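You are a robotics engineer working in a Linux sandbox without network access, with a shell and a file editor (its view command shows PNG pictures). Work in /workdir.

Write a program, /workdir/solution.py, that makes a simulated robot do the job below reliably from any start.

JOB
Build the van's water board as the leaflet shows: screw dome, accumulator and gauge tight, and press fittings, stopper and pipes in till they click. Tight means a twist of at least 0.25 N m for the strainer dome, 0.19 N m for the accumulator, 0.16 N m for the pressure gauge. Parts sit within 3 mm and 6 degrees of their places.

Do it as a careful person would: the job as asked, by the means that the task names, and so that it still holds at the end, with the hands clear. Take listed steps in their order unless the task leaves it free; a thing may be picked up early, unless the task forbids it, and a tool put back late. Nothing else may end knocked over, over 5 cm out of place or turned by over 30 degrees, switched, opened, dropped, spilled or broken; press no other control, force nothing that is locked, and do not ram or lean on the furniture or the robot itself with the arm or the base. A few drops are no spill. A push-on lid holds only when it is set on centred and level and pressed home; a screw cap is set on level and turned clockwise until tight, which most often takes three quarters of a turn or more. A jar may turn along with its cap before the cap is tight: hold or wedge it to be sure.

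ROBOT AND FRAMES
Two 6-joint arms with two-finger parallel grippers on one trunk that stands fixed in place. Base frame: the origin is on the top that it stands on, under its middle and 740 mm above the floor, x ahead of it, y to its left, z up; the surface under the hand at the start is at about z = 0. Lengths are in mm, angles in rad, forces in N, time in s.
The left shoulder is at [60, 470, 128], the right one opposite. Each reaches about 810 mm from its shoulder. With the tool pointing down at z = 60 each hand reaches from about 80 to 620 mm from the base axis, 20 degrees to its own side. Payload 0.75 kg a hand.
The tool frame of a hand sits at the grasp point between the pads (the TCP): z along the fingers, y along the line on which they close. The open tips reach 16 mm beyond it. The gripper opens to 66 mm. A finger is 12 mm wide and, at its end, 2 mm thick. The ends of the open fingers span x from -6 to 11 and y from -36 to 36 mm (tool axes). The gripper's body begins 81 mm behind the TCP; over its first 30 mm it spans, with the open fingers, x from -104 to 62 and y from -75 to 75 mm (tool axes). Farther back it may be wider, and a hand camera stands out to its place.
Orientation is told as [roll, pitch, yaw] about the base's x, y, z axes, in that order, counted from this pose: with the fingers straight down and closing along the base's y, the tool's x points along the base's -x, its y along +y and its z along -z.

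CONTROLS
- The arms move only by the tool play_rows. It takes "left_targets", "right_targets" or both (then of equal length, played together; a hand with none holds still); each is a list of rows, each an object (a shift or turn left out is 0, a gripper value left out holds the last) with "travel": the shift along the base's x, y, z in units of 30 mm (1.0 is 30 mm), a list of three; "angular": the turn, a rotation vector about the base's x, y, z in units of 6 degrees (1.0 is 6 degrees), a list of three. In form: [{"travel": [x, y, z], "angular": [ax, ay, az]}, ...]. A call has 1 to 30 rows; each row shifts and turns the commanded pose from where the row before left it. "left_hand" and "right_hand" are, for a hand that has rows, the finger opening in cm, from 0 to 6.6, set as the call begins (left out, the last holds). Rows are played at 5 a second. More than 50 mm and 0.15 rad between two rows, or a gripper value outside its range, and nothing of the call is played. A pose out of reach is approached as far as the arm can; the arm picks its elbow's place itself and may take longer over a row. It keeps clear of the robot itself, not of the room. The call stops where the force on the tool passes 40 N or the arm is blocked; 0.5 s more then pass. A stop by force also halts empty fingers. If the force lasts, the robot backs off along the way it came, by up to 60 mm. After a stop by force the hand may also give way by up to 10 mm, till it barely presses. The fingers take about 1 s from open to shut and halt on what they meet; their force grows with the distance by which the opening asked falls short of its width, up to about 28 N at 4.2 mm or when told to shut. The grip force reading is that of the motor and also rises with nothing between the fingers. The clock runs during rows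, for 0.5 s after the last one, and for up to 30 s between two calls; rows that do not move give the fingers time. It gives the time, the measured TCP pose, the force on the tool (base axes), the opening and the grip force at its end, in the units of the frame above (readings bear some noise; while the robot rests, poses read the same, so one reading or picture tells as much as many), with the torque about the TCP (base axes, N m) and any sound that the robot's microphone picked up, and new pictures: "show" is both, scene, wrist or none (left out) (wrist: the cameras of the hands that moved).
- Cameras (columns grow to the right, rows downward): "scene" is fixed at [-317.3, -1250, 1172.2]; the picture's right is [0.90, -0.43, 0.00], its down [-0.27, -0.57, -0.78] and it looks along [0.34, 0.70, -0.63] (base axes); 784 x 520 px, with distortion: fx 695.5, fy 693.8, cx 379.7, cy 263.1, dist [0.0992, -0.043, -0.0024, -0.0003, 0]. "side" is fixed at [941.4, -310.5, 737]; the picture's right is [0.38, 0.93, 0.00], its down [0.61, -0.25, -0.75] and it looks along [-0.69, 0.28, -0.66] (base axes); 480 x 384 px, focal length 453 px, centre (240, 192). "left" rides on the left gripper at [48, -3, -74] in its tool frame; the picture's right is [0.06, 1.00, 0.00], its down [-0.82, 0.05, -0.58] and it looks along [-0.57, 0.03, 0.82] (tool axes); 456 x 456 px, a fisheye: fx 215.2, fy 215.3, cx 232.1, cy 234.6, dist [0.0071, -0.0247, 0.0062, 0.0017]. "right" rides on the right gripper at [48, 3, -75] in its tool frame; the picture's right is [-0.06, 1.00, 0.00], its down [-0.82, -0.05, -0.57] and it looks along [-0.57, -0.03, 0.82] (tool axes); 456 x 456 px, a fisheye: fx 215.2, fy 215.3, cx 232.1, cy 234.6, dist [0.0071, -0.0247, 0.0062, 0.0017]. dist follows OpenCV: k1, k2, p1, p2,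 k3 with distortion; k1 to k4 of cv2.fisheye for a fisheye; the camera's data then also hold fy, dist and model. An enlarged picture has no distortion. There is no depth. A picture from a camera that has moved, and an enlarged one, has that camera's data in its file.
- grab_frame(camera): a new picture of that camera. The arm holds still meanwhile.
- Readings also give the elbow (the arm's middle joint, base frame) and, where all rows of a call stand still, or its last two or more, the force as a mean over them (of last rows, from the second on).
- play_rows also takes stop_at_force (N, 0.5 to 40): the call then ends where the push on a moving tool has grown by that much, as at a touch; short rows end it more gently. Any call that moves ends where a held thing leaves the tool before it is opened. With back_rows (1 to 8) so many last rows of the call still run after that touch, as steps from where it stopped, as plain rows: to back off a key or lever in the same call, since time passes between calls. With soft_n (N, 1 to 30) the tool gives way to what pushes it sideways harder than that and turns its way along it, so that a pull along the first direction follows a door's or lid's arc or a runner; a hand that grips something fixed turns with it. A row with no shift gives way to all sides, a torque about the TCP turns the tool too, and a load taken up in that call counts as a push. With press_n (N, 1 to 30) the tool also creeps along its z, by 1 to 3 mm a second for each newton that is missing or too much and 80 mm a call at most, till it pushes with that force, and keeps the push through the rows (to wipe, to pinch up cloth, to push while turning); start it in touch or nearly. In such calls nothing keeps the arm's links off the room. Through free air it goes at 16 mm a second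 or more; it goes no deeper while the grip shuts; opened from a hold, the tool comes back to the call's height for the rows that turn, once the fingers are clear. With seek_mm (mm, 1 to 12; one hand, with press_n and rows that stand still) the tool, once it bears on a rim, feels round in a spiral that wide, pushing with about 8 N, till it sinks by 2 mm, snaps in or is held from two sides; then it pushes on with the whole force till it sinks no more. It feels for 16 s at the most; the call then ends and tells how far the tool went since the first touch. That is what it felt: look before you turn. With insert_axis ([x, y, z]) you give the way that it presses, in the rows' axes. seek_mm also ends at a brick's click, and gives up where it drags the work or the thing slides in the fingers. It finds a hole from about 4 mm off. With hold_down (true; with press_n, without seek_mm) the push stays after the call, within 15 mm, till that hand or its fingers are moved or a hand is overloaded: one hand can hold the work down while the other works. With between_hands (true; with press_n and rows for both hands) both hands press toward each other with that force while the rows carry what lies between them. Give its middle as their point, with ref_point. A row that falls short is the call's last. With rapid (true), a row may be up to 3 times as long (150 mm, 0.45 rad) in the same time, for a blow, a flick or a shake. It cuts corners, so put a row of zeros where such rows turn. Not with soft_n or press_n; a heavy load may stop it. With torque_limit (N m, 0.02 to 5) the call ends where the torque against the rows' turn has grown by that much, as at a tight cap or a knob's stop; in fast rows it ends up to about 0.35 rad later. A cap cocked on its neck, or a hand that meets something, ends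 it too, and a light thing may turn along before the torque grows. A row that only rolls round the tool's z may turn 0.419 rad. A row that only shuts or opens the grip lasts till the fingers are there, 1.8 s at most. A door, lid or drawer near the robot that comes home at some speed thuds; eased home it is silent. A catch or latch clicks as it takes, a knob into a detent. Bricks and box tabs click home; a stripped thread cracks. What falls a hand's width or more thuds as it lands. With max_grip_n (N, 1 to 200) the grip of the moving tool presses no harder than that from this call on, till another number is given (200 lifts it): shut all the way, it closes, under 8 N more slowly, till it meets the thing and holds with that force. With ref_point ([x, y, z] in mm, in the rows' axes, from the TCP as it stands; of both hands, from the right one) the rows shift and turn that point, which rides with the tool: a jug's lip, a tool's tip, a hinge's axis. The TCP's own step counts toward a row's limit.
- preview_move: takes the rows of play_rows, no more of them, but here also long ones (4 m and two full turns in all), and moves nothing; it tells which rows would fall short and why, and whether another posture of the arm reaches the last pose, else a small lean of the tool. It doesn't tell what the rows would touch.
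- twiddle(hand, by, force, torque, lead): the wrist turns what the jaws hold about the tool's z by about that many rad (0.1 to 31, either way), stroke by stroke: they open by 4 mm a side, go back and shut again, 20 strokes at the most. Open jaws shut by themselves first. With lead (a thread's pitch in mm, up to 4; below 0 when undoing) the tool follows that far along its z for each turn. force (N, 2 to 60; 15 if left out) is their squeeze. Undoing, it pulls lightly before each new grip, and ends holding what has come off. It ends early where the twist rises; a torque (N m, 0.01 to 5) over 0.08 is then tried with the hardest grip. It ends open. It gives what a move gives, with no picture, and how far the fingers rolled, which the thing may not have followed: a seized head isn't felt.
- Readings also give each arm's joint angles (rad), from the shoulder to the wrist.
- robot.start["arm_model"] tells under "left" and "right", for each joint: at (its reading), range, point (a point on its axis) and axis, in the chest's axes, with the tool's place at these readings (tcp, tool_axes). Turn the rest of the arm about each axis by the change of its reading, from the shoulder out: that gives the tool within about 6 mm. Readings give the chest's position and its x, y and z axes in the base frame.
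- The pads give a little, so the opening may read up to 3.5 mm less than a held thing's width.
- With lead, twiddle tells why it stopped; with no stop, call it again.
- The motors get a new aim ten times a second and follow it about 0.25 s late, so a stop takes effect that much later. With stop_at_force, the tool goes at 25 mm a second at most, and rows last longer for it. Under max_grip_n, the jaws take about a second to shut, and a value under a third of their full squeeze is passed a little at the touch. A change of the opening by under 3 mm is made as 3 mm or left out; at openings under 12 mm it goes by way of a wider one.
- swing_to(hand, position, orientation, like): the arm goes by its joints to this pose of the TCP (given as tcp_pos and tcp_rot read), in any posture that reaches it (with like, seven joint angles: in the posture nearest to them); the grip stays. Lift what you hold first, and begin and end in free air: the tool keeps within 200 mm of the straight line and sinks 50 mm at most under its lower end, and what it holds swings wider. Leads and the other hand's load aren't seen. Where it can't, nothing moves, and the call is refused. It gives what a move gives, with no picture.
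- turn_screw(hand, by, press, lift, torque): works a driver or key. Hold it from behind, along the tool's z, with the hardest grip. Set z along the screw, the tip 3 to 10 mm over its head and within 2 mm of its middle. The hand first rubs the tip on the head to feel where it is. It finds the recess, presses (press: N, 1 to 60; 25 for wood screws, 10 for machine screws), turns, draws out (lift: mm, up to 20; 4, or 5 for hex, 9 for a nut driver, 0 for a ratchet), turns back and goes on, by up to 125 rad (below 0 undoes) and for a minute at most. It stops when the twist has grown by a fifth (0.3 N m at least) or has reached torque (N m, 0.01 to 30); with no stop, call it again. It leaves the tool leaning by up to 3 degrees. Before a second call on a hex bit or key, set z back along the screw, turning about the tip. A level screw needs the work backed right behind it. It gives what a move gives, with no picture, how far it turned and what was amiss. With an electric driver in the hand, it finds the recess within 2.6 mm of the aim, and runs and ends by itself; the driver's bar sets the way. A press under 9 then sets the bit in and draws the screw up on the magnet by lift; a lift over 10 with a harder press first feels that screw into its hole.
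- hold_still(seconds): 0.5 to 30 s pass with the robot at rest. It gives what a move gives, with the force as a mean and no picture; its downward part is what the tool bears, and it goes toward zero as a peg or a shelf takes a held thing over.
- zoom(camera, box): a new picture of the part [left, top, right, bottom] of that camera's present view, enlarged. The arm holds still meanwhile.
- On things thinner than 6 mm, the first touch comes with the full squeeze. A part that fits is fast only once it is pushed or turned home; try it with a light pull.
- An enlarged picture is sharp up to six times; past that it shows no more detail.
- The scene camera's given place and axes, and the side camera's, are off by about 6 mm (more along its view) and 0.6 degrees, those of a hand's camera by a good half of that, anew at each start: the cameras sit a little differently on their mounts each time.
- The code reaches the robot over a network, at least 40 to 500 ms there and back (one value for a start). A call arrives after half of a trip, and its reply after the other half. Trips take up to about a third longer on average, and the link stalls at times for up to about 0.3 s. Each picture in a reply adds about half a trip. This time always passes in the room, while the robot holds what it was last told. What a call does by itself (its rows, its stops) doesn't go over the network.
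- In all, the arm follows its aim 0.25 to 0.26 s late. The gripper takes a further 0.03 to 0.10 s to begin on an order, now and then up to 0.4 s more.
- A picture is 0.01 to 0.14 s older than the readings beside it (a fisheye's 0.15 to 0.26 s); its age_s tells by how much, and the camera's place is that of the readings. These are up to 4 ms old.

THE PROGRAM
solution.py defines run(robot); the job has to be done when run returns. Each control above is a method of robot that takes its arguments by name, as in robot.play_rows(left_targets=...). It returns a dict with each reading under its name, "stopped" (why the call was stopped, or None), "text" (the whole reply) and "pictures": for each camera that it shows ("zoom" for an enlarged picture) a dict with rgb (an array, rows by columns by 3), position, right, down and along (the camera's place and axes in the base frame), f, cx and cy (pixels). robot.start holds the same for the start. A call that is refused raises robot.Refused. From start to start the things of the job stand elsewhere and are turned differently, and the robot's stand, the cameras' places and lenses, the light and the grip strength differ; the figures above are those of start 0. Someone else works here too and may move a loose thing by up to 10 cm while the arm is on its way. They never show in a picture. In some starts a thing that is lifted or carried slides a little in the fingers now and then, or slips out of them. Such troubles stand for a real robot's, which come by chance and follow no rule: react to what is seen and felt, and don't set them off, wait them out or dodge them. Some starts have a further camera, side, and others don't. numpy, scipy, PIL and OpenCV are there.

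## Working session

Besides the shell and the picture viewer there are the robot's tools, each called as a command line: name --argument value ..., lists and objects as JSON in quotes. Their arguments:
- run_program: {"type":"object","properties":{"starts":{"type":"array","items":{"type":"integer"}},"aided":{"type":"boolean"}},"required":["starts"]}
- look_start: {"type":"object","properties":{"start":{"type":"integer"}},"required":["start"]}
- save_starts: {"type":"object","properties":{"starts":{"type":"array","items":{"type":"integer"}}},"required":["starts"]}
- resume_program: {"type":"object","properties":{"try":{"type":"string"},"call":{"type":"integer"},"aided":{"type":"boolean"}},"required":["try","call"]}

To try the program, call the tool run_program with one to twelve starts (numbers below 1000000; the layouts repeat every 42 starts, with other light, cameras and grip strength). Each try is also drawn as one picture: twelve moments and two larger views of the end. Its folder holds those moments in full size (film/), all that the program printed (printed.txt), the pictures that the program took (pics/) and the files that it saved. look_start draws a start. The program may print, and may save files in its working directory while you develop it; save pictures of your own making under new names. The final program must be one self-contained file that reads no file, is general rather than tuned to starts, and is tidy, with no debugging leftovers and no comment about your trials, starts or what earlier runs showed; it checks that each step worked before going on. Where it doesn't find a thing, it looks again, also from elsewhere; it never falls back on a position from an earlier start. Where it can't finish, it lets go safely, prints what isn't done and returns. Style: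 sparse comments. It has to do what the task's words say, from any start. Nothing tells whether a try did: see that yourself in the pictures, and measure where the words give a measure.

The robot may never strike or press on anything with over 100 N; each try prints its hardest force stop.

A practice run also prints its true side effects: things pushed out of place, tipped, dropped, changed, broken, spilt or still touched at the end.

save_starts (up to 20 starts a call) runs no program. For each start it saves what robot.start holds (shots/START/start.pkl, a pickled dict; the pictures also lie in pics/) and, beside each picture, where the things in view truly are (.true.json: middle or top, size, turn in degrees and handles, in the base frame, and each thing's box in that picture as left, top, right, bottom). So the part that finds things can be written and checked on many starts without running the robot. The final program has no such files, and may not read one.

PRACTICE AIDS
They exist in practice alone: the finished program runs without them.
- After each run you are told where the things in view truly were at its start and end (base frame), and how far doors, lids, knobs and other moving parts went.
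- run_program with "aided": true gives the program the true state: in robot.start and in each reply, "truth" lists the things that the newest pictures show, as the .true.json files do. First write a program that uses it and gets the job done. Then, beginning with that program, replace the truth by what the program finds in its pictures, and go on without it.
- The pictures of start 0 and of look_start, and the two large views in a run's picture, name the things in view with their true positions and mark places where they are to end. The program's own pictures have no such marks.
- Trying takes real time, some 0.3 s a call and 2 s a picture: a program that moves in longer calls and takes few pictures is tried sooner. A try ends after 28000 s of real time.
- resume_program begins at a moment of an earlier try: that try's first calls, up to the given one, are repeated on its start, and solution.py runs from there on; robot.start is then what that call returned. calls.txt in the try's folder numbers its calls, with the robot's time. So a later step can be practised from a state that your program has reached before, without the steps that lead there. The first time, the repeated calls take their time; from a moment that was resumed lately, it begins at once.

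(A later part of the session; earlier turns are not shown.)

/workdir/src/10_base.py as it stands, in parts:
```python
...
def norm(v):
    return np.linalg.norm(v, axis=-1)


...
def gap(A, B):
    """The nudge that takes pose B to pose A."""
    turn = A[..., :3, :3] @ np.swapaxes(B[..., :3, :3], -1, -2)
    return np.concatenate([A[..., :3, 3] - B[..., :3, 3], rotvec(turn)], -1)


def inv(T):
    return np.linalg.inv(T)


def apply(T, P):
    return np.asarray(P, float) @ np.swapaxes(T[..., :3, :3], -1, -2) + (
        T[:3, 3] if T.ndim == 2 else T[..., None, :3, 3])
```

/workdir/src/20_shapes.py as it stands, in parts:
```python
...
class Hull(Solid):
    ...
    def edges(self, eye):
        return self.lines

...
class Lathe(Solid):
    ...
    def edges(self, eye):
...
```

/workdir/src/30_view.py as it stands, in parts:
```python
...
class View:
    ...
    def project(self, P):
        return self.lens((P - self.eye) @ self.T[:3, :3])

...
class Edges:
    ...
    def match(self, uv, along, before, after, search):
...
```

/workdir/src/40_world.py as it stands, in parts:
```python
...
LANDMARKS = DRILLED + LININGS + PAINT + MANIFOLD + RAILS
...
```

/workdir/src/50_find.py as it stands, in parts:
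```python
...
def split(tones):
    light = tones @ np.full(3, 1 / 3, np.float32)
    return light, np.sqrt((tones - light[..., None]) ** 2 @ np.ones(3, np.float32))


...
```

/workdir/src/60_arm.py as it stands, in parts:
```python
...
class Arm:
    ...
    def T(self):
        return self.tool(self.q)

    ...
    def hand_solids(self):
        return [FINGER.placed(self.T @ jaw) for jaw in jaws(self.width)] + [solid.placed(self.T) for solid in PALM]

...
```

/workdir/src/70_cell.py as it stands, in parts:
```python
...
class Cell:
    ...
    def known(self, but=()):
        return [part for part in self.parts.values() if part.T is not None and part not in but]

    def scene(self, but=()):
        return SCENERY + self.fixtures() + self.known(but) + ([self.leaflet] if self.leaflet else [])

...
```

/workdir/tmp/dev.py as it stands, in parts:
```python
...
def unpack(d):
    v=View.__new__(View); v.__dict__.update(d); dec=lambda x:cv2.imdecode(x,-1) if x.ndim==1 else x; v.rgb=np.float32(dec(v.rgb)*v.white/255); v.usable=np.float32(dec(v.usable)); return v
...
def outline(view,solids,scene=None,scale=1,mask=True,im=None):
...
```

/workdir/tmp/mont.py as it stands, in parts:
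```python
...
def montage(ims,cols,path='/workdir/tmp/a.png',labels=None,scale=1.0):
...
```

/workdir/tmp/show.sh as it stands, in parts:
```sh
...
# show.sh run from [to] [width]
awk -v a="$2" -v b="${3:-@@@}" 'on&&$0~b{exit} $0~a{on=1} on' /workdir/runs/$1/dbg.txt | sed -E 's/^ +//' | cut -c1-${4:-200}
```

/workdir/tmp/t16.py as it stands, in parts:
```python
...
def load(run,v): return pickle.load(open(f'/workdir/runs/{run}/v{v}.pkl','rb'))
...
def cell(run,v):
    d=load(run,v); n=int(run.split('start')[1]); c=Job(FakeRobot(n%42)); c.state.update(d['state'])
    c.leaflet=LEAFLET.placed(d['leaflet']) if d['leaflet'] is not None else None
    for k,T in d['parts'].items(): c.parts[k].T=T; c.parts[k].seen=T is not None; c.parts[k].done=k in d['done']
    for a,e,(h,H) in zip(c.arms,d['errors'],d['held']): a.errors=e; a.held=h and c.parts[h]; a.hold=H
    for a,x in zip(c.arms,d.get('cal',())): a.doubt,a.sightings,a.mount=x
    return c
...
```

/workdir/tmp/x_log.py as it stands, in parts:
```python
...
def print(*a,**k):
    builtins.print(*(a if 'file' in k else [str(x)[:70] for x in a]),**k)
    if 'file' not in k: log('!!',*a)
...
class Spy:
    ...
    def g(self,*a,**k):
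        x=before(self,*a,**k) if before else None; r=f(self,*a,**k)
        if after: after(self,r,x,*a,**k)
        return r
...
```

View /workdir/tmp/a.png

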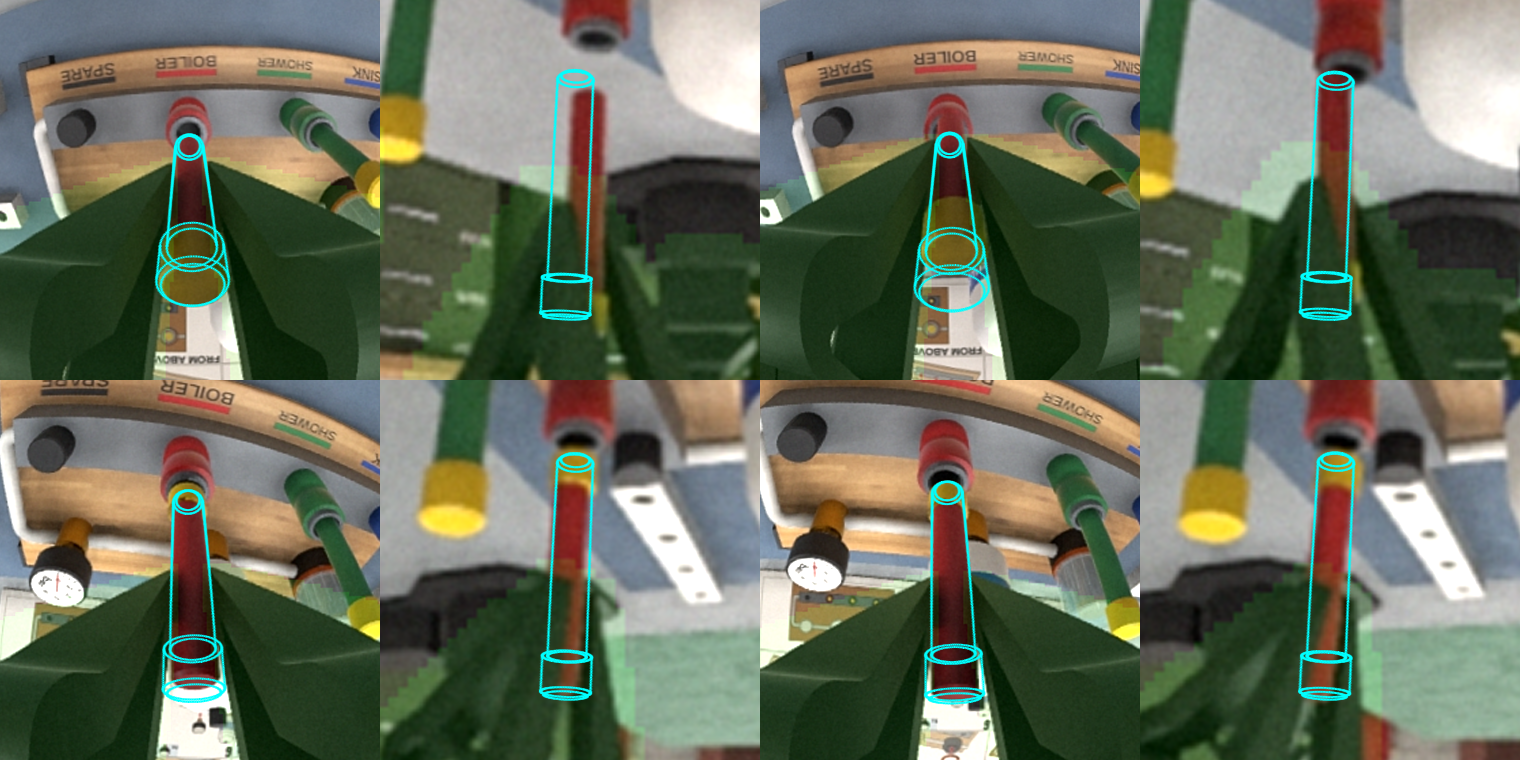

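```bash
cd /workdir/tmp; cat > t17.py <<'E'
from t16 import *
run=sys.argv[1]; ims=[]
for v in map(int,sys.argv[2:]):
    c=cell(run,v); w=unpack(load(run,v)['view'])
    im=outline(w,LANDMARKS+c.known(),c.scene(),scale=1.7)
    for a in c.arms:
        for s in a.hand_solids()[:2]:
            p,_=s.edges(apply(inv(s.T),w.eye))
            for u in w.project(apply(s.T,p)): cv2.circle(im,tuple(np.int32(u*1.7*16)),8,(0,255,255),-1,cv2.LINE_AA,4)
    ims.append(im)
montage(ims,2)
E
python t17.py 022_start7 134 136
```

```text
(no output)
```

View /workdir/tmp/a.png

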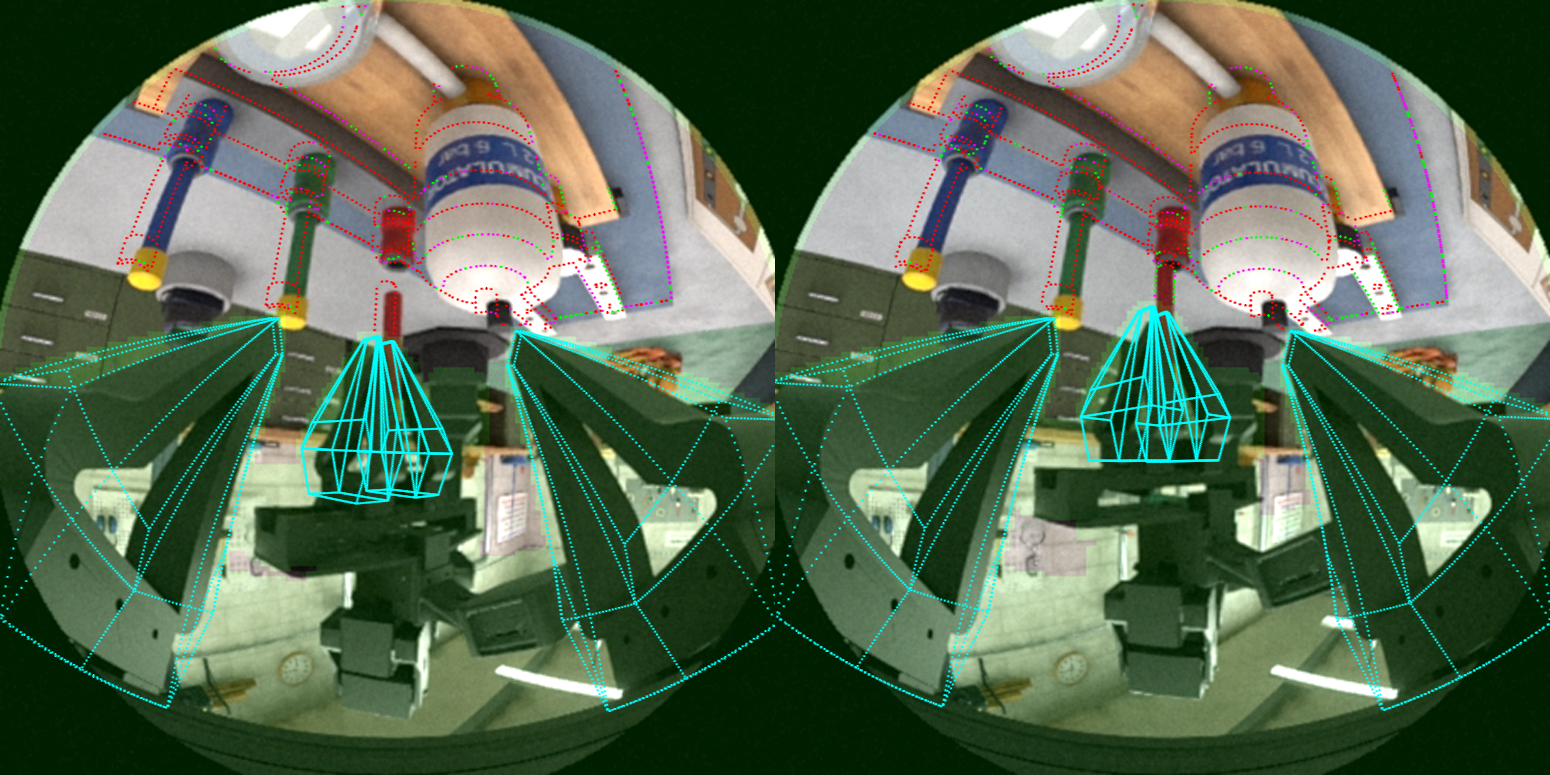

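```bash
cd /workdir/tmp; cat > t18.py <<'E'
from t16 import *
import os
for run in sys.argv[1:]:
    n=len(glob.glob(f'/workdir/runs/{run}/v*.pkl')); c=None; last=[0,0]; rows=[]
    for v in range(1,n+1):
        d=load(run,v)
        if c is None: c=cell(run,v)
        k=d['arm']=='right'; a=c.arms[k]; a.errors=d['errors'][k]; S=d['cal'][k][1]; a.mount=d['cal'][k][2]
        if len(S)==last[k]: print(run,v,'unlocated',round(d['view']['share'],2)); continue
        last[k]=len(S); q,T,_=S[-1]; g=gap(T,d['view']['T'])*[1,1,1,57,57,57]; rows.append([norm(g[:3]),norm(g[3:])])
        if norm(g[3:])>.8 or norm(g[:3])>4: print(run,v,d['arm'],round(d['view']['share'],2),g,q)
    print(run,n,np.percentile(rows,[50,90],axis=0).T.ravel())
E
python t18.py $(cd ../runs; ls -d 022_*)
```

```text
022_start1 124 [0.7  1.29 0.15 0.28]
022_start13 128 [0.44 1.12 0.11 0.28]
022_start17 118 [0.38 1.04 0.11 0.26]
022_start19 117 [0.48 1.5  0.11 0.26]
022_start2 126 [0.52 1.16 0.11 0.23]
022_start22 122 [0.47 1.27 0.11 0.34]
022_start28 139 [0.57 1.35 0.14 0.27]
022_start31 7 unlocated 0.55
022_start31 119 [0.36 0.91 0.09 0.2 ]
022_start39 131 [0.45 1.07 0.11 0.22]
022_start4 125 unlocated 0.0
022_start4 129 right 0.86 [-0.59  1.08  0.44  0.9   0.32  0.53] [ 1.18 -1.    2.6   0.24  0.91 -0.44]
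022_start4 170 [0.45 0.98 0.1  0.21]
022_start7 134 left 0.85 [-1.94  1.23 -3.21  0.61 -0.55 -0.19] [ 0.64  0.85  0.52  0.85  1.91 -1.48]
022_start7 156 right 0.9 [-6.56 -9.85  0.14  0.19 -0.12 -0.12] [ 1.01  0.52  0.86 -0.03  1.71 -2.22]
022_start7 157 right 0.72 [-6.62 -2.6   0.63 -0.13 -0.41  0.09] [ 0.7   0.18  1.56  0.37  1.27 -1.45]
022_start7 158 right 0.79 [-6.61 -2.48  0.29 -0.03 -0.24 -0.07] [ 1.04  0.51  1.01 -0.04  1.6  -2.59]
022_start7 159 left 0.83 [-6.35 -6.73 -0.15 -0.26 -0.15 -0.05] [ 0.95  0.27  1.28  0.02  1.44 -0.87]
022_start7 160 left 0.81 [-4.17 -4.78 -0.4  -0.47  0.01 -0.65] [1.2  0.05 1.61 0.01 1.58 0.52]
022_start7 162 left 0.81 [-4.37 -6.55 -0.5  -0.36  0.34 -0.25] [0.47 0.41 1.   0.02 1.63 1.24]
022_start7 163 left 0.85 [-3.17 -7.1  -1.85 -0.34  0.22  0.01] [ 0.08  0.24  1.31  0.02  1.68 -1.47]
022_start7 165 right 0.68 [-5.25 -1.7   0.19 -0.31  0.04 -0.01] [ 0.16 -0.43  2.11 -0.06  1.52 -0.08]
022_start7 166 right 0.79 [-5.09 -6.98 -1.27 -0.05  0.07 -0.04] [ 0.09  0.08  1.53 -0.05  1.5  -1.57]
022_start7 167 right 0.64 [-3.8  -0.4  -1.34 -0.1   0.44 -0.05] [ 0.42  0.23  1.28 -0.04  1.4   1.11]
022_start7 168 right 0.75 [-5.19 -4.18  0.19 -0.36 -0.04 -0.11] [ 0.8  -0.3   2.02 -0.05  1.63 -0.78]
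022_start7 169 right 0.9 [-6.45 -9.77  0.45 -0.07 -0.09 -0.03] [ 1.18 -0.07  1.74 -0.05  1.44  0.42]
022_start7 170 right 0.74 [-6.6  -4.48  0.33 -0.13 -0.32  0.  ] [ 0.98  0.17  1.44 -0.05  1.25 -0.97]
022_start7 171 right 0.81 [-7.21 -3.31  0.39 -0.14 -0.44 -0.01] [ 0.84  0.29  1.3   0.1   1.35 -0.84]
022_start7 172 right 0.94 [ -7.9  -10.9   -0.75  -0.04  -0.44   0.04] [ 1.16  0.82  0.42 -0.27  1.94  1.77]
022_start7 173 right 0.62 [-5.24 -2.42  0.41 -0.16 -0.15  0.37] [ 0.52  0.66  0.91  0.55  1.69 -1.88]
022_start7 174 left 0.84 [-6.47 -8.11 -0.02 -0.24 -0.21 -0.01] [ 0.91  0.41  1.08  0.02  1.51 -0.87]
022_start7 175 left 0.81 [-4.44 -4.37 -0.35 -0.45 -0.08 -0.55] [1.15 0.09 1.56 0.01 1.59 0.53]
022_start7 177 left 0.78 [-4.19 -4.61 -0.54 -0.52  0.31 -0.25] [0.51 0.43 0.97 0.02 1.64 1.24]
022_start7 178 left 0.73 [-3.76 -6.05 -1.13 -0.35  0.01  0.09] [ 0.15  0.3   1.22  0.02  1.72 -1.46]
022_start7 179 left 0.92 [-2.68 -7.67 -0.1  -0.07 -0.04 -0.34] [ 0.17 -0.22  1.94  0.01  1.62  0.04]
022_start7 180 right 0.79 [-4.26 -4.5   1.   -0.76  0.23 -0.01] [ 0.06 -0.37  2.07 -0.06  1.5  -0.08]
022_start7 181 right 0.7 [-5.11 -6.82 -1.69 -0.03  0.11 -0.08] [ 0.01  0.17  1.41 -0.05  1.53 -1.57]
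022_start7 183 right 0.78 [-4.95 -4.19 -0.06 -0.28 -0.17 -0.25] [ 0.75 -0.3   2.03 -0.05  1.62 -0.77]
022_start7 184 right 0.88 [-6.24 -9.26  0.29 -0.06 -0.13 -0.09] [ 1.29  0.01  1.66 -0.05  1.44  0.42]
022_start7 185 right 0.86 [-7.   -5.42  0.34 -0.04 -0.33 -0.04] [ 0.92  0.2   1.4  -0.06  1.27 -0.98]
022_start7 186 right 0.85 [-6.88 -1.57  0.84 -0.18 -0.49 -0.06] [ 0.82  0.33  1.25  0.1   1.37 -0.86]
022_start7 187 right 0.87 [ -6.9  -10.58  -0.52   0.09  -0.28  -0.04] [ 1.27  0.31  1.37 -0.46  1.31  1.24]
022_start7 188 right 0.71 [-4.87 -3.72  0.31 -0.03 -0.15  0.08] [ 0.5   0.75  0.74  0.55  1.77 -1.84]
022_start7 189 left 0.86 [-6.47 -7.9   0.08 -0.21 -0.24  0.05] [ 0.91  0.37  1.13  0.02  1.49 -0.86]
022_start7 190 left 0.77 [-4.47 -4.6  -0.08 -0.43 -0.03 -0.54] [1.15 0.07 1.59 0.01 1.59 0.54]
022_start7 192 left 0.8 [-4.15 -5.56 -0.57 -0.39  0.26 -0.17] [0.46 0.41 1.   0.02 1.63 1.23]
022_start7 193 left 0.7 [-3.56 -6.44 -1.4  -0.29 -0.02  0.12] [ 0.12  0.33  1.19  0.02  1.73 -1.46]
022_start7 195 right 0.74 [-3.72 -3.24  0.55 -0.46  0.04 -0.01] [ 0.12 -0.41  2.1  -0.05  1.5  -0.07]
022_start7 196 right 0.83 [-4.35 -6.84 -1.53 -0.    0.09 -0.08] [ 0.05  0.15  1.44 -0.05  1.51 -1.58]
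022_start7 198 right 0.81 [-4.01 -3.72  0.41 -0.22 -0.14 -0.13] [ 0.73 -0.3   2.03 -0.05  1.62 -0.77]
022_start7 199 right 0.9 [-5.8  -9.26  0.24 -0.05 -0.04  0.04] [ 1.2   0.01  1.65 -0.05  1.45  0.43]
022_start7 200 right 0.83 [-6.69 -4.87  0.34 -0.02 -0.35 -0.03] [ 0.97  0.15  1.47 -0.05  1.24 -0.97]
022_start7 201 right 0.81 [-6.4  -3.15  0.5  -0.13 -0.46 -0.08] [ 0.85  0.29  1.31  0.1   1.34 -0.83]
022_start7 202 right 0.94 [ -7.17 -10.56  -0.26  -0.02  -0.36   0.07] [ 1.17  0.79  0.46 -0.27  1.92  1.78]
022_start7 203 right 0.66 [-4.13 -2.32  0.31 -0.07 -0.09  0.37] [ 0.52  0.68  0.9   0.55  1.7  -1.87]
022_start7 204 left 0.86 [-5.87 -7.57  0.03 -0.03 -0.03  0.26] [ 0.95  0.28  1.27  0.02  1.44 -0.87]
022_start7 205 left 0.82 [-4.7  -4.34 -0.08 -0.41 -0.06 -0.51] [1.15 0.15 1.48 0.01 1.61 0.54]
022_start7 207 left 0.78 [-4.19 -4.69 -1.06 -0.38  0.26 -0.21] [0.44 0.41 1.   0.02 1.63 1.24]
022_start7 208 left 0.82 [-2.15 -6.33 -1.82 -0.31  0.09  0.08] [ 0.11  0.24  1.32  0.02  1.69 -1.46]
022_start7 209 left 0.69 [-2.18 -6.19 -0.16  0.07 -0.12 -0.27] [ 0.21 -0.22  1.94  0.02  1.62  0.03]
022_start7 210 right 0.8 [-3.34 -3.98  1.09 -0.76  0.11  0.02] [ 0.07 -0.35  2.05 -0.06  1.5  -0.07]
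022_start7 211 right 0.76 [-3.88 -8.28 -1.32  0.07  0.01 -0.04] [ 0.03  0.11  1.5  -0.05  1.51 -1.57]
022_start7 213 right 0.76 [-3.99 -4.02  0.07 -0.09 -0.2  -0.03] [ 0.76 -0.31  2.05 -0.05  1.62 -0.77]
022_start7 214 right 0.88 [-5.48 -9.2   0.2  -0.03 -0.16 -0.03] [ 1.28 -0.03  1.7  -0.05  1.43  0.42]
022_start7 215 right 0.87 [-6.58 -6.09  0.16  0.06 -0.36 -0.14] [ 0.89  0.17  1.43 -0.05  1.26 -0.98]
022_start7 216 right 0.8 [-6.2  -3.47  0.46 -0.05 -0.48 -0.06] [ 0.85  0.29  1.31  0.1   1.35 -0.83]
022_start7 217 right 0.56 [-4.94 -7.51  0.13 -0.2  -0.07  0.02] [ 1.16  0.81  0.44 -0.27  1.93  1.78]
022_start7 218 right 0.66 [-3.68 -2.18  0.82 -0.21 -0.13  0.23] [ 0.51  0.67  0.9   0.55  1.7  -1.88]
022_start7 219 left 0.84 [-6.14 -7.88  0.01 -0.23 -0.26 -0.04] [ 0.93  0.36  1.16  0.02  1.48 -0.86]
022_start7 220 left 0.79 [-4.39 -4.49  0.25 -0.46 -0.05 -0.52] [1.11 0.09 1.54 0.01 1.61 0.52]
022_start7 222 left 0.82 [-3.93 -5.42 -0.45 -0.29  0.23 -0.21] [0.49 0.42 0.98 0.02 1.64 1.24]
022_start7 223 left 0.83 [-2.36 -6.11 -1.34 -0.32  0.    0.11] [ 0.09  0.26  1.29  0.01  1.69 -1.45]
022_start7 225 right 0.76 [-3.17 -4.19  0.45 -0.43 -0.04  0.01] [ 0.19 -0.43  2.12 -0.05  1.51 -0.07]
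022_start7 226 right 0.75 [-3.19 -3.19 -1.83 -0.04  0.08  0.15] [ 0.08  0.22  1.35 -0.05  1.54 -1.57]
022_start7 228 right 0.79 [-3.55 -4.15 -0.3  -0.11 -0.2  -0.11] [ 0.75 -0.24  1.98 -0.05  1.62 -0.77]
022_start7 229 right 0.9 [-4.98 -8.86  0.02 -0.01 -0.15  0.02] [ 1.16 -0.06  1.74 -0.05  1.43  0.43]
022_start7 230 right 0.84 [-6.13 -4.76  0.09  0.03 -0.29 -0.04] [ 0.92  0.19  1.4  -0.05  1.26 -0.97]
022_start7 231 left 0.82 [-5.94 -7.72 -0.16 -0.18 -0.29  0.04] [ 0.93  0.37  1.13  0.02  1.49 -0.87]
022_start7 232 left 0.78 [-4.07 -4.38 -0.19 -0.39 -0.07 -0.54] [1.12 0.07 1.58 0.02 1.59 0.53]
022_start7 234 left 0.88 [-3.6  -5.38 -0.23 -0.25  0.28 -0.33] [0.5  0.35 1.09 0.02 1.6  1.24]
022_start7 235 left 0.93 [-1.62 -7.54 -1.29 -0.09  0.05  0.08] [ 0.12  0.2   1.37  0.02  1.68 -1.46]
022_start7 236 left 0.93 [-0.79 -5.81  0.42 -0.07  0.17 -0.11] [ 0.26 -0.29  2.    0.01  1.63  0.04]
022_start7 237 right 0.83 [-2.09 -4.52  1.15 -0.65  0.09  0.03] [ 0.08 -0.32  2.03 -0.05  1.51 -0.07]
022_start7 238 right 0.88 [-3.47 -8.17 -1.4   0.11  0.04 -0.01] [ 0.07  0.13  1.47 -0.05  1.5  -1.56]
022_start7 240 right 0.75 [-3.43 -3.56 -0.14  0.05 -0.28 -0.04] [ 0.84 -0.24  1.98 -0.05  1.62 -0.77]
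022_start7 241 right 0.89 [-4.66 -8.51  0.   -0.02 -0.15 -0.03] [ 1.2  -0.03  1.7  -0.05  1.44  0.42]
022_start7 242 right 0.83 [-5.84 -5.23  0.2   0.09 -0.29  0.03] [ 0.94  0.11  1.52 -0.05  1.23 -0.97]
022_start7 242 [0.82 8.24 0.17 0.46]
022_start8 136 [0.6  1.27 0.12 0.23]
```

```bash
cd /workdir; for s in 1 17; do echo == $s; grep -n -B14 -A12 "passed its limit" runs/022_start$s/dbg.txt | sed -E 's/^[0-9]+[-:] +//' | cut -c1-150 | head -48; done
```

```text
== 1
#740 t1393 r2 [253.5 -34.7 118.3] 50.7 F [0 2 -5] w 38.5 .00
#741 t1396 r12 [216.2 -104.1 76.0] 1.7 F [3 8 -1]
look89 r .88 [-.03 -.16 .49]
seen stopper [206.8 -108.7 20.3] [.78 .62 .01] moved [-.06 .95 .38] [49.4 .91 1.5]
#743 t1398 r3 [215.6 -102.9 62.1] .81 F [0 1 4]
#744 t1400 r6 [215.4 -102.5 29.8] .71 F [-1 1 3]
#745 t1402 r5 [214.2 -103.3 28.8] .27 F [-2 -2 3] w 20.5 31.6
#746 t1404 r6 tip [192.9 -121.7 51.4] [.78 .62] F [0 0 -5] w 20.5 32.2
1016-SET_DOWN stopper right tilt .00 at 29.0 open 39.6 [118.0 -140.0 11.0] [-1.0 .00 .00]
#747 t1408 r20 tip [116.8 -138.1 42.7] [-1.0 -.00] F [0 6 0] w 20.5 32.5
look90 r .88 [-.38 .16 -.11]
hold [90] [37.2 .73 1.3] [49.9 .77 1.5] [-3.3 .21 7.0 .04 -42.9 .04]
#749 t1411 r9 tip [116.0 -138.7 24.4] [-1.0 -.01] F [-1 -9 22] w 20.5 32.3
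#750 t1412 r2 tip [120.7 -139.4 20.6] [-1.0 .00] F [-3 -4 29] w 20.0 32.3
#751 t1414 r2 tip [120.8 -139.6 20.9] [-1.0 .00] F [1 -2 2] w 20.0 32.2 stopped in row 2 (right hand): the force on the tool passed its limit at 40 N 
1023:!! stopper: stopped in row 2 (right hand): the force on the tool passed its limit at 40 N (the readings are from after the stop); the commanded p
#752 t1415 r5 tip [120.2 -136.6 55.0] [-1.0 .01] F [1 1 -5] w 20.0 32.0
1025-SET_DOWN stopper right tilt 1.3 at 28.4 open 39.6 [192.7 -119.9 20.1] [.78 .62 .01]
#753 t1418 r6 tip [119.6 -138.0 20.8] [-1.0 .00] F [-3 -5 21] w 20.0 31.7
#754 t1419 r2 [91.3 -132.1 15.3] 45.0 F [0 0 16] w 31.7 .00
#755 t1421 r6 [58.7 -133.0 48.0] 44.9 F [0 -1 -5]
1029-SEARCH stopper
#756 t1422 r2 [58.2 -132.5 49.6] 44.6 F [1 -1 -2] w 66.0 .10
#757 t1426 r14 [114.5 -154.8 203.4] 1.1 F [-2 -6 -3]
look91 r .88 [-.12 -.38 -.21]
#759 t1432 r25 [63.3 -58.2 182.0] 24.0 F [1 -9 -2]
look92 r .89 [-.57 .10 -.01]
#761 t1436 r18 [13.7 -228.4 167.4] 35.3 F [-3 3 2]
== 17
look114 r .95 [-.04 .10 .03]
look115 l .89 [-.04 .08 -.02]
hold [114, 115] [15.5 .50 1.3] [21.8 .53 1.6] [1.0 .25 -18.0 .14 -.53 .01]
#789 t1537 r5 tip [294.3 -35.6 114.1] [-.01 -.02] F [2 5 14] w 10.2 32.8
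#790 t1538 r4 tip [294.4 -34.7 113.9] [-.01 -.02] F [-8 -14 20] w 10.3 32.6
#791 t1540 r4 tip [296.8 -34.5 110.4] [-.02 -.02] F [-3 -9 28] w 10.6 33.5
#792 t1541 r3 tip [294.1 -36.6 78.7] [.02 .03] F [0 -1 12] w 10.7 32.2 heard: snap
#793 t1544 r8 tip [294.4 -36.5 78.7] [.01 .01] F [8 14 5] w 10.2 33.0
#794 t1545 r2 tip [294.5 -36.2 78.6] [.00 .00] F [5 8 10] w 10.2 33.0
press 14
#795 t1546 r5 tip [294.8 -36.0 78.4] [-.00 -.00] F [1 1 28] w 10.2 33.7
press 22
#796 t1548 r5 tip [294.6 -36.2 77.0] [.00 -.00] F [-4 -8 34] w 10.2 33.1
press 28
#797 t1549 r5 tip [294.4 -36.2 77.3] [.00 -.00] F [-3 -5 -2] w 10.2 32.6 stopped in row 3 (right hand): the force on the tool passed its limit at 40 N
1114:!! red pipe: stopped in row 3 (right hand): the force on the tool passed its limit at 40 N (the readings are from after the stop); the commanded 
#798 t1551 r2 [295.2 -36.2 113.1] 1.9 F [-3 -5 -1] w 22.2 .10
#799 t1553 r6 [297.3 -34.6 170.5] 1.9 F [-7 -12 -4]
1117-PUSH_HOME red pipe
#800 t1557 l14 [365.0 470.9 334.3] 12.9 F [7 -1 4]
#801 t1558 r2 [298.9 -34.4 170.7] 1.8 F [2 5 2] w 27.2 .00
#802 t1561 r10 [295.0 -36.6 189.3] .13 F [-5 -12 -4]
look116 r .93 [.11 -.12 .03]
#804 t1562 r2 [295.1 -36.4 190.5] .15 F [-4 -9 -3]
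#805 t1565 r10 [294.2 -36.9 128.3] .21 F [4 7 2]
#806 t1566 r2 [294.3 -35.8 132.1] .08 F [-1 -1 -4]
#807 t1568 r5 [293.9 -35.8 134.1] .15 F [0 -3 0] w 10.2 33.3
press 5
```

```bash
cd /workdir; for s in 1 2 4 7 8 13 17 19 22 28 31 39; do echo "== $s"; awk '/^WIND/{ if($2 ~ /^\./){printf "%s %s%s%s%s q%s |", $2,$3,$4,$5,"",$NF; on=1} else if($1=="WIND"){printf "| %s %s q%s ", $2,$(NF-1),$NF; on=0; if($2=="False")printf "\n"} else {printf "+ %s\n",$(NF-1)} } on&&/twist/{printf " %s",$NF}' runs/022_start$s/dbg.txt | tr -d "[]()'"; done; grep -ho "heard: [a-z ]*" runs/022_*/dbg.txt | sort | uniq -c
```

```text
== 1
.63 strainer,-53.0 q55.3 | .24 .70| True -53.0 q55.3 + -54.0
.54 accumulat,75.026.9 q26.9 | .34 .35 .32 .34 .38 .35 .35 .39 .36 .39 .40 .42 .41 .43 .41 .43 .40 .42 .47 .41 .45 .40 .41 .42| False 65.0 q36.5 
.54 accumulat,63.0-108.1 q-108.1 | .30 .45 .45 .46 .45 .46 .43 .41 .45 .57| True 61.0 q-105.5 + 60.0
.50 pressure,61.0 q-46.0 | .23 .31 .28 .37 .33 .31 .38 .38 .34 .37 .36 .36 .36 .32 .39 .40 .38 .39 .42 .36 .38 .32 .41 .35| False 51.0 q-36.1 
.50 pressure,54.0 q-101.2 | .40 .33 .36 .35 .35 .40 .36 .41 .41 .38 .37 .41 .39 .54| True 50.0 q-96.4 + 50.0
== 2
.66 strainer,-36.0 q86.8 | .29 .33 .34 .39 .43 .49 .48 .52 .52 .60 .60 .56 .66 .67| True -42.0 q80.0 + -43.0
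.55 accumulat,-162.014.6 q14.6 | .16 .43 .41 .41 .40 .38 .41 .42 .45 .37 .41 .44 .45 .45 .45 .45 .47 .43 .45 .48 .46 .45 .47 .43| False -170.0 q22.5 
.55 accumulat,-170.0-108.1 q-108.1 | .22 .46 .44 .44 .44 .46 .46 .42 .44 .45 .74| True -173.0 q-105.1 + -173.0
.50 pressure,121.0 q5.8 | .28 .26 .28 .30 .27 .29 .33 .31 .32 .35 .36 .33 .35 .37 .37 .40 .37 .42 .36 .42 .37 .40 .42 .44| False 111.0 q16.0 
.50 pressure,111.0 q-97.7 | .37 .36 .42 .45 .41 .43 .44 .41 .42 .45 .39 .39 .45 .42 .43 .47 .63| True 107.0 q-93.5 + 107.0
== 4
.67 strainer,-37.0 q84.0 | .32 .29 .36 .37 .51 .44 .51 .53 .55 .57 .61 .66 .58 .65 .60 .68| True -44.0 q77.0 + -44.0
.56 accumulat,2.015.4 q15.4 | .36 .37 .32 .36 .33 .38 .39 .40 .38 .38 .41 .42 .44 .41 .47 .41 .44 .46 .45 .44 .42 .45 .45 .44| False -8.0 q25.0 
.56 accumulat,-4.0-106.5 q-106.5 | .45 .39 .39 .45 .41 .49 .44 .47 .40 .47 .36 .43 .47 .42 .44 .47 .45 .48 .51 .46 .45 .51 .45 .47| False -11.0 q-98.6 
.56 accumulat,-10.0-107.8 q-107.8 | .43 .44 .42 .47 .45 .46 .44 .42 .47 .46 .46 .46 .45 .44 .42 .54 .56 .62| True -14.0 q-102.6 + -14.0
.49 pressure,-109.0 q11.6 | .41 .35 .35 .36 .38 .38 .37 .33 .42 .39 .35 .37 .39 .40 .40 .40 .40 .40 .42 .41 .40 .42 .36 .36| False -116.0 q19.3 
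.49 pressure,-118.0 q-90.3 | .37 .36 .38 .41 .42 .38 .55| True -120.0 q-88.8 + -120.0
== 7
.64 strainer,-19.0 q39.7 | .25 .62 .67| True -19.0 q39.3 + -20.0
.57 accumulat,66.029.7 q29.7 | .21 .36 .34 .38 .43 .42 .41 .41 .42 .40 .40 .43 .43 .43 .48 .44 .49 .47 .48 .45 .48 .45 .48 .47| False 57.0 q38.9 
.57 accumulat,55.0-107.3 q-107.3 | .48 .43 .49 .49 .46 .45 .47 .45 .42 .52 .48 .47 .66| True 52.0 q-103.9 + 52.0
.53 pressure,-26.0 q-99.9 | .33 .32 .32 .35 .34 .39 .40 .31 .38 .41 .39 .43 .35 .40 .32 .40 .40 .41 .38 .43 .39 .35 .38 .41| False -37.0 q-89.2 
.53 pressure,-40.0 q-107.0 | .42 .41 .62| True -40.0 q-106.8 + -40.0
== 8
.65 strainer,89.0 q-96.6 | .41 .42 .45 .49 .47 .46 .51 .57 .58 .58 .56 .56 .63 .59 .57 .68| True 85.0 q-102.1 + 84.0
.56 accumulat,-112.012.8 q12.8 | .20 .31 .32 .37 .34 .36 .34 .38 .33 .37 .40 .41 .42 .44 .39 .46 .43 .42 .44 .41 .45 .42 .45 .44| False -123.0 q23.7 
.56 accumulat,-123.0-107.5 q-107.5 | .39 .47 .40 .49 .46 .45 .44 .43 .41 .46 .45 .42 .45 .43 .42 .44 .44 .57| True -128.0 q-101.7 + -128.0
.49 pressure,178.0 q-96.1 | .22 .25 .27 .27 .29 .29 .30 .28 .31 .33 .31 .32 .36 .33 .32 .35 .38 .35 .38 .36 .36 .34 .39 .39| False 167.0 q-85.1 
.49 pressure,161.0 q-102.1 | .48 .46 .62| True 161.0 q-101.7 + 161.0
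== 13
.67 strainer,-112.0 q94.7 | .20 .55 .56 .64 .63 .70| True -113.0 q93.4 + -114.0
.58 accumulat,21.019.4 q19.4 | .36 .38 .36 .43 .40 .43 .41 .44 .46 .42 .45 .45 .48 .44 .50 .42 .47 .43 .49 .44 .47 .48 .47 .48| False 12.0 q28.2 
.58 accumulat,14.0-106.5 q-106.5 | .22 .45 .49 .45 .46 .48 .47 .48 .45 .46 .48 .42 .44 .47 .45 .46 .51 .46 .43 .67| True 8.0 q-100.3 + 8.0
.51 pressure,154.0 q-96.1 | .29 .31 .34 .34 .33 .33 .36 .35 .36 .31 .41 .35 .37 .40 .34 .38 .37 .39 .39 .40 .39 .43 .39 .43| False 144.0 q-86.1 
.51 pressure,139.0 q-101.1 | .20 .66| True 139.0 q-101.0 + 139.0
== 17
.67 strainer,105.0 q-97.8 | .24 .53 .58 .54 .64 .63 .69| True 104.0 q-99.6 + 103.0
.56 accumulat,-64.0-14.2 q-14.2 | .36 .33 .34 .38 .37 .37 .34 .36 .34 .37 .38 .42 .41 .45 .45 .42 .43 .42 .46 .48 .47 .45 .47 .47| False -74.0 q-24.5 
.56 accumulat,-73.0105.4 q105.4 | .15 .49 .45 .43 .45 .47 .42 .42 .43 .47 .47 .47 .44 .42 .46 .45 .46 .43 .62| True -79.0 q100.0 + -79.0
.50 pressure,22.0 q11.0 | .27 .25 .22 .25 .27 .31 .32 .27 .33 .32 .33 .32 .32 .33 .36 .38 .38 .40 .33 .39 .38 .36 .35 .35| False 10.0 q23.2 
.50 pressure,6.0 q-96.2 | .19 .43 .40 .42 .40 .71| True 4.0 q-94.9 + 4.0
== 19
.67 strainer,-75.0 q96.6 | .45 .69| True -75.0 q96.5 + -75.0
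.57 accumulat,95.030.0 q30.0 | .36 .37 .37 .39 .41 .42 .41 .40 .43 .41 .45 .44 .42 .46 .46 .45 .45 .47 .49 .49 .48 .47 .46 .43| False 86.0 q39.0 
.57 accumulat,89.0-106.4 q-106.4 | .40 .42 .46 .47 .47 .46 .47 .49 .45 .47 .47 .44 .45 .46 .43 .48 .46 .47 .47 .45 .51 .44 .48 .58| True 82.0 q-99.1 + 82.0
.53 pressure,164.0 q-.40 | .15 .28 .26 .30 .31 .29 .32 .32 .32 .29 .31 .35 .33 .35 .38 .35 .36 .37 .37 .38 .40 .35 .38 .42| False 152.0 q12.7 
.53 pressure,151.0 q-107.0 | .39 .36 .36 .40 .40 .39 .38 .35 .35 .37 .54| True 147.0 q-103.1 + 147.0
== 22
.64 strainer,-50.0 q97.2 | .20 .63 .72| True -51.0 q96.8 + -52.0
.58 accumulat,-113.014.0 q14.0 | .20 .34 .36 .34 .39 .38 .37 .39 .42 .39 .41 .46 .44 .42 .47 .48 .45 .47 .44 .47 .48 .43 .48 .48| False -123.0 q24.5 
.58 accumulat,-123.0-108.0 q-108.0 | .48 .49 .48 .49 .49 .46 .48 .46 .44 .43 .45 .44 .45 .47 .45 .44 .62| True -128.0 q-103.4 + -128.0
.52 pressure,178.0 q5.8 | .22 .34 .35 .35 .36 .36 .33 .36 .35 .34 .36 .38 .38 .37 .41 .39 .38 .40 .39 .40 .42 .36 .41 .39| False 168.0 q15.3 
.52 pressure,167.0 q-101.4 | .40 .39 .38 .40 .37 .42 .38 .37 .43 .40 .40 .41 .41 .43 .42 .49 .69| True 162.0 q-96.4 + 162.0
== 28
.64 strainer,-100.0 q-97.3 | .21 .39 .46 .48 .41 .51 .53 .48 .55 .61 .58 .61 .62 .62 .65| True -105.0 q-102.8 + -106.0
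.58 accumulat,-161.033.0 q33.0 | .17 .33 .38 .39 .42 .41 .43 .45 .45 .42 .42 .45 .48 .39 .46 .48 .45 .47 .48 .50 .45 .43 .50 .47| False -170.0 q42.4 
.58 accumulat,-169.0-107.9 q-107.9 | .45 .46 .48 .45 .46 .49 .48 .46 .49 .41 .49 .46 .53 .58| True -173.0 q-104.1 + -173.0
.51 pressure,99.0 q-45.4 | .35 .32 .35 .36 .39 .42 .41 .41 .43 .42 .39 .42 .44 .47 .48 .45 .43 .43 .42 .43 .42 .47 .44 .46| False 92.0 q-38.2 
.51 pressure,93.0 q-99.4 | .17 .38 .37 .34 .36 .36 .43 .39 .44 .36 .60| True 89.0 q-95.6 + 89.0
== 31
.63 strainer,-7.0 q63.6 | .28 .32 .39 .42 .49 .53 .55 .55 .58 .66| True -11.0 q59.6 + -11.0
.59 accumulat,-169.014.0 q14.0 | .26 .36 .34 .36 .38 .40 .38 .40 .42 .40 .40 .41 .46 .45 .46 .48 .43 .47 .45 .50 .45 .45 .45 .47| False -180.0 q25.3 
.59 accumulat,-179.0-107.5 q-107.5 | .50 .46 .50 .49 .50 .50 .45 .50 .46 .46 .50 .44 .48 .48 .49 .49 .46 .43 .68| True 175.0 q-102.2 + 175.0
.51 pressure,-39.0 q-.09 | .19 .35 .34 .33 .36 .38 .35 .36 .35 .34 .38 .40 .40 .41 .39 .40 .35 .43 .36 .39 .39 .38 .38 .37| False -47.0 q9.8 
.51 pressure,-50.0 q-98.5 | .16 .51 .57| True -50.0 q-97.7 + -50.0
== 39
.65 strainer,104.0 q97.2 | .39 .59 .63 .59 .78| True 103.0 q96.5 + 103.0
.55 accumulat,-170.027.3 q27.3 | .26 .37 .34 .35 .37 .35 .40 .39 .36 .36 .43 .41 .40 .41 .42 .46 .48 .44 .47 .46 .48 .48 .45 .49| False -179.0 q36.9 
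.55 accumulat,-180.0-106.6 q-106.6 | .32 .46 .50 .47 .47 .46 .50 .48 .49 .48 .50 .52 .48 .47 .46 .49 .47 .47 .47 .52 .41 .49 .63| True 174.0 q-100.2 + 174.0
.51 pressure,42.0 q-54.3 | .35 .33 .32 .30 .36 .36 .37 .29 .38 .40 .32 .37 .40 .40 .40 .43 .38 .38 .41 .42 .43 .40 .39 .40| False 34.0 q-45.4 
.51 pressure,29.0 q-100.9 | .39 .38 .39 .67| True 28.0 q-100.0 + 28.0
     83 heard: snap
```

```bash
cd /workdir; python - <<'E'
import glob,re
import numpy as np
for f in sorted(glob.glob('runs/02[12]_*/dbg.txt')):
    cur=''; n=0
    for l in open(f):
        if re.match('HOVER|SET_DOWN',l): cur=' '.join(l.split()[:3])
        if l.startswith(' hold'):
            g=np.array(re.findall(r'\[([^\]]*)\]',l)[-1].split(),float); n+=1
            if np.linalg.norm(g[:3])>3 or np.linalg.norm(g[3:])>4: print(f[5:-8],cur,l.strip()[5:])
E
```

```text
021_start0 HOVER seal left [16, 17] [66.7 .87 1.6] [64.9 .86 1.7] [3.3 -.55 -2.1 -.99 -.81 -.48]
021_start0 HOVER dome left [35, 36] [3.2 .44 .57] [2.6 .35 .78] [.55 -.25 5.0 .05 2.8 .01]
021_start0 HOVER accumulator left [43, 44] [19.8 .41 1.3] [2.6 .12 1.3] [-1.5 .37 -4.2 -.15 -1.5 -.25]
021_start0 HOVER stopper right [96, 97] [33.1 .82 1.7] [25.0 .73 1.6] [-2.2 .28 4.0 -.22 .28 .06]
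021_start11 HOVER seal left [16, 17] [70.8 .92 1.6] [70.0 .91 1.6] [3.8 -.79 -1.2 -.49 -.12 -.36]
021_start11 HOVER dome left [33, 34] [14.9 .53 1.8] [14.3 .45 2.5] [2.6 .41 3.3 -.00 3.7 -.02]
021_start12 HOVER seal left [16, 17] [66.6 .90 1.5] [65.6 .89 1.5] [3.5 .35 -.80 .78 .25 .41]
021_start12 HOVER dome left [33, 34] [18.5 .44 2.4] [19.8 .46 2.4] [-2.9 .77 -2.7 -.44 -5.0 -.09]
021_start16 HOVER dome left [33, 34] [4.4 .40 .86] [6.6 .48 .91] [-6.8 .31 -3.4 .14 -13.6 .04]
021_start16 HOVER dome left [35, 36] [10.4 .45 1.4] [3.2 .27 1.2] [3.0 -.50 1.7 -.38 4.3 .05]
021_start16 HOVER green fitting [73, 74] [33.7 .83 1.7] [6.5 .37 1.6] [-2.5 .84 2.4 -.17 -4.5 .36]
021_start19 HOVER seal left [16, 17] [75.3 .92 1.7] [70.9 .89 1.7] [2.5 -.54 -1.9 -.44 -.77 -.26]
021_start2 HOVER seal left [16, 17] [60.8 .89 1.4] [59.9 .89 1.4] [3.6 1.1 1.2 -.32 .52 .30]
021_start29 HOVER dome left [33, 34] [6.1 .45 .97] [3.7 .36 .95] [4.6 .25 3.7 .34 5.5 -.04]
021_start32 HOVER dome left [33, 34] [26.2 .69 1.5] [24.2 .70 1.4] [4.2 .56 -2.3 -1.1 3.7 -.15]
021_start32 SET_DOWN accumulator left [43] [32.4 .53 .71] [13.1 .30 .85] [3.1 .50 2.1 .02 .62 -.27]
021_start32 HOVER green fitting [83, 84] [55.5 .80 1.9] [60.8 .80 2.0] [-2.4 .34 2.2 .00 -3.0 .19]
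021_start32 HOVER blue pipe [110, 111] [31.1 .66 1.7] [32.3 .73 1.6] [3.2 .62 -.07 -.45 2.0 .02]
021_start32 HOVER blue pipe [114, 115] [35.7 .69 1.9] [36.4 .66 2.0] [-3.1 .66 -2.6 -.34 -4.0 -.04]
021_start32 HOVER blue pipe [118, 119] [36.7 .83 1.8] [35.3 .82 1.8] [-3.7 .38 -.17 .17 -2.9 .16]
021_start33 HOVER seal left [16, 17] [73.4 .94 1.5] [68.9 .91 1.5] [2.9 1.8 1.7 -.47 -.30 .22]
021_start33 HOVER dome left [35, 36] [8.0 .53 .92] [12.2 .53 1.3] [-1.2 -.99 -.50 .46 -7.5 -.02]
021_start33 HOVER accumulator left [43, 44] [12.7 .57 .68] [6.0 .37 .64] [2.2 .98 -.86 -.12 4.1 .15]
021_start33 HOVER blue pipe [111, 112] [42.2 .69 1.7] [57.4 .80 1.7] [-4.7 .42 -7.1 -.12 .42 .08]
021_start33 HOVER green pipe [116, 117] [39.6 .71 1.3] [19.2 .53 1.1] [1.9 -.77 -2.2 -.33 1.5 .24]
021_start39 HOVER seal left [28, 29] [86.8 .93 1.9] [87.3 .93 1.9] [3.3 -1.1 -.18 .09 -.24 -.30]
021_start39 HOVER dome left [45, 46] [5.0 .43 .87] [7.5 .42 1.5] [-2.0 -.26 -2.1 .56 -8.7 .03]
021_start39 HOVER dome left [47, 48] [8.2 .43 1.3] [11.4 .56 1.1] [3.5 .34 5.4 -.55 6.8 -.02]
021_start8 SET_DOWN seal left [16] [4.6 .37 1.4] [7.0 .47 1.1] [1.8 -.09 -19.5 -.18 16.2 .07]
022_start1 HOVER seal left [16, 17] [70.4 .92 1.5] [71.3 .92 1.5] [4.7 1.2 1.2 -.44 -.31 .31]
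022_start1 HOVER blue fitting [63, 64] [42.9 .77 1.9] [15.7 .43 2.0] [-3.1 .96 -.25 -.23 -1.3 .17]
022_start1 SET_DOWN stopper right [90] [37.2 .73 1.3] [49.9 .77 1.5] [-3.3 .21 7.0 .04 -42.9 .04]
022_start13 HOVER dome left [33, 34] [10.5 .42 2.0] [9.9 .41 1.9] [-2.5 1.3 1.7 -.33 -1.8 .10]
022_start13 HOVER dome left [35, 36] [11.1 .55 1.2] [9.2 .46 1.4] [-.52 -.27 3.1 -.15 .40 .03]
022_start17 HOVER seal left [16, 17] [70.9 .95 1.5] [72.1 .96 1.5] [3.0 .28 -.48 .56 .23 .34]
022_start17 HOVER red pipe [114, 115] [15.5 .50 1.3] [21.8 .53 1.6] [1.0 .25 -18.0 .14 -.53 .01]
022_start19 HOVER screen left [26, 27] [15.8 .53 .94] [5.6 .31 .83] [-.63 -.76 -2.9 .96 -.92 .40]
022_start19 HOVER dome left [37, 38] [7.0 .43 1.6] [12.8 .44 2.7] [1.6 .22 -10.3 -.25 -9.1 -.01]
022_start2 HOVER seal left [16, 17] [67.8 .92 1.4] [67.7 .91 1.5] [3.7 1.7 1.8 -.63 -.37 .20]
022_start2 HOVER dome left [35, 36] [8.4 .43 1.4] [5.8 .33 1.7] [-5.2 -.39 3.3 .58 -5.3 -.07]
022_start22 HOVER seal left [16, 17] [54.4 .83 1.5] [54.2 .83 1.6] [3.1 1.3 -.02 .10 -.34 .24]
022_start22 HOVER dome left [33, 34] [10.4 .55 1.3] [9.4 .42 2.1] [-2.3 .92 2.1 -.19 -2.0 .13]
022_start28 SET_DOWN dome left [37] [23.6 .71 1.2] [25.1 .68 1.4] [-5.6 .44 2.5 -.71 -4.8 -.09]
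022_start28 HOVER dome left [50, 51] [10.2 .40 1.5] [4.5 .25 1.7] [-2.9 -.65 5.2 .11 -.37 .10]
022_start31 HOVER seal left [16, 17] [63.1 .91 1.4] [65.9 .93 1.4] [3.3 1.0 .20 .17 -1.2 .37]
022_start31 HOVER blue fitting [66, 67] [36.9 .81 1.7] [34.3 .78 1.7] [-3.0 .50 3.0 -.04 -3.1 .10]
022_start31 HOVER red fitting [83, 84] [62.2 .88 2.0] [58.8 .86 2.0] [-1.2 .51 3.4 .01 -2.0 -.01]
022_start31 HOVER stopper right [90, 91] [.84 .57 .05] [.80 .40 .10] [-.33 1.4 -2.0 .24 -5.5 .25]
022_start31 HOVER stopper right [92, 93] [-.26 .64 -.01] [1.5 .39 .21] [-4.3 -.55 6.2 .18 14.4 .18]
022_start39 HOVER dome left [45, 46] [5.3 .48 .81] [2.0 .40 .48] [-3.2 .40 .24 .11 -2.4 -.02]
022_start4 HOVER dome left [81, 82] [34.6 .59 2.6] [26.4 .51 2.8] [-4.2 .39 -.54 -.75 -3.9 -.08]
022_start4 HOVER dome left [83, 84] [31.7 .56 2.7] [13.7 .37 2.8] [-5.7 .05 1.3 -.31 -6.8 -.06]
022_start4 HOVER accumulator left [91, 92] [17.2 .47 .57] [15.9 .40 .75] [2.5 .00 2.5 .10 1.1 -.02]
022_start7 HOVER seal left [16, 17] [70.6 .96 1.4] [68.3 .95 1.4] [2.8 1.2 .32 .06 -.04 .28]
022_start7 HOVER red pipe [133, 134] [5.5 .29 1.4] [13.9 .41 1.7] [-6.5 -.55 -9.1 .09 -3.4 -.03]
022_start7 HOVER red pipe [143, 144] [14.6 .49 1.8] [16.6 .53 1.8] [3.7 .56 -1.4 -.38 2.6 .11]
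022_start7 HOVER red pipe [145, 146] [22.1 .58 1.8] [21.5 .59 1.8] [3.0 -.33 2.2 .31 1.4 -.14]
022_start7 HOVER red pipe [147, 148] [13.0 .53 1.3] [12.7 .53 1.4] [2.9 .34 -2.3 -.23 4.2 .12]
022_start7 SET_DOWN red pipe [155] [3.5 .36 .56] [8.5 .33 1.5] [.17 -.22 -35.3 .15 16.7 -.09]
022_start8 HOVER seal left [22, 23] [41.2 .81 1.2] [43.5 .83 1.2] [3.6 .09 -1.7 .26 -.05 .26]
022_start8 HOVER stopper right [109, 110] [54.3 .81 1.7] [48.7 .76 1.7] [-1.8 -.12 -1.1 -.01 -5.3 -.13]
```

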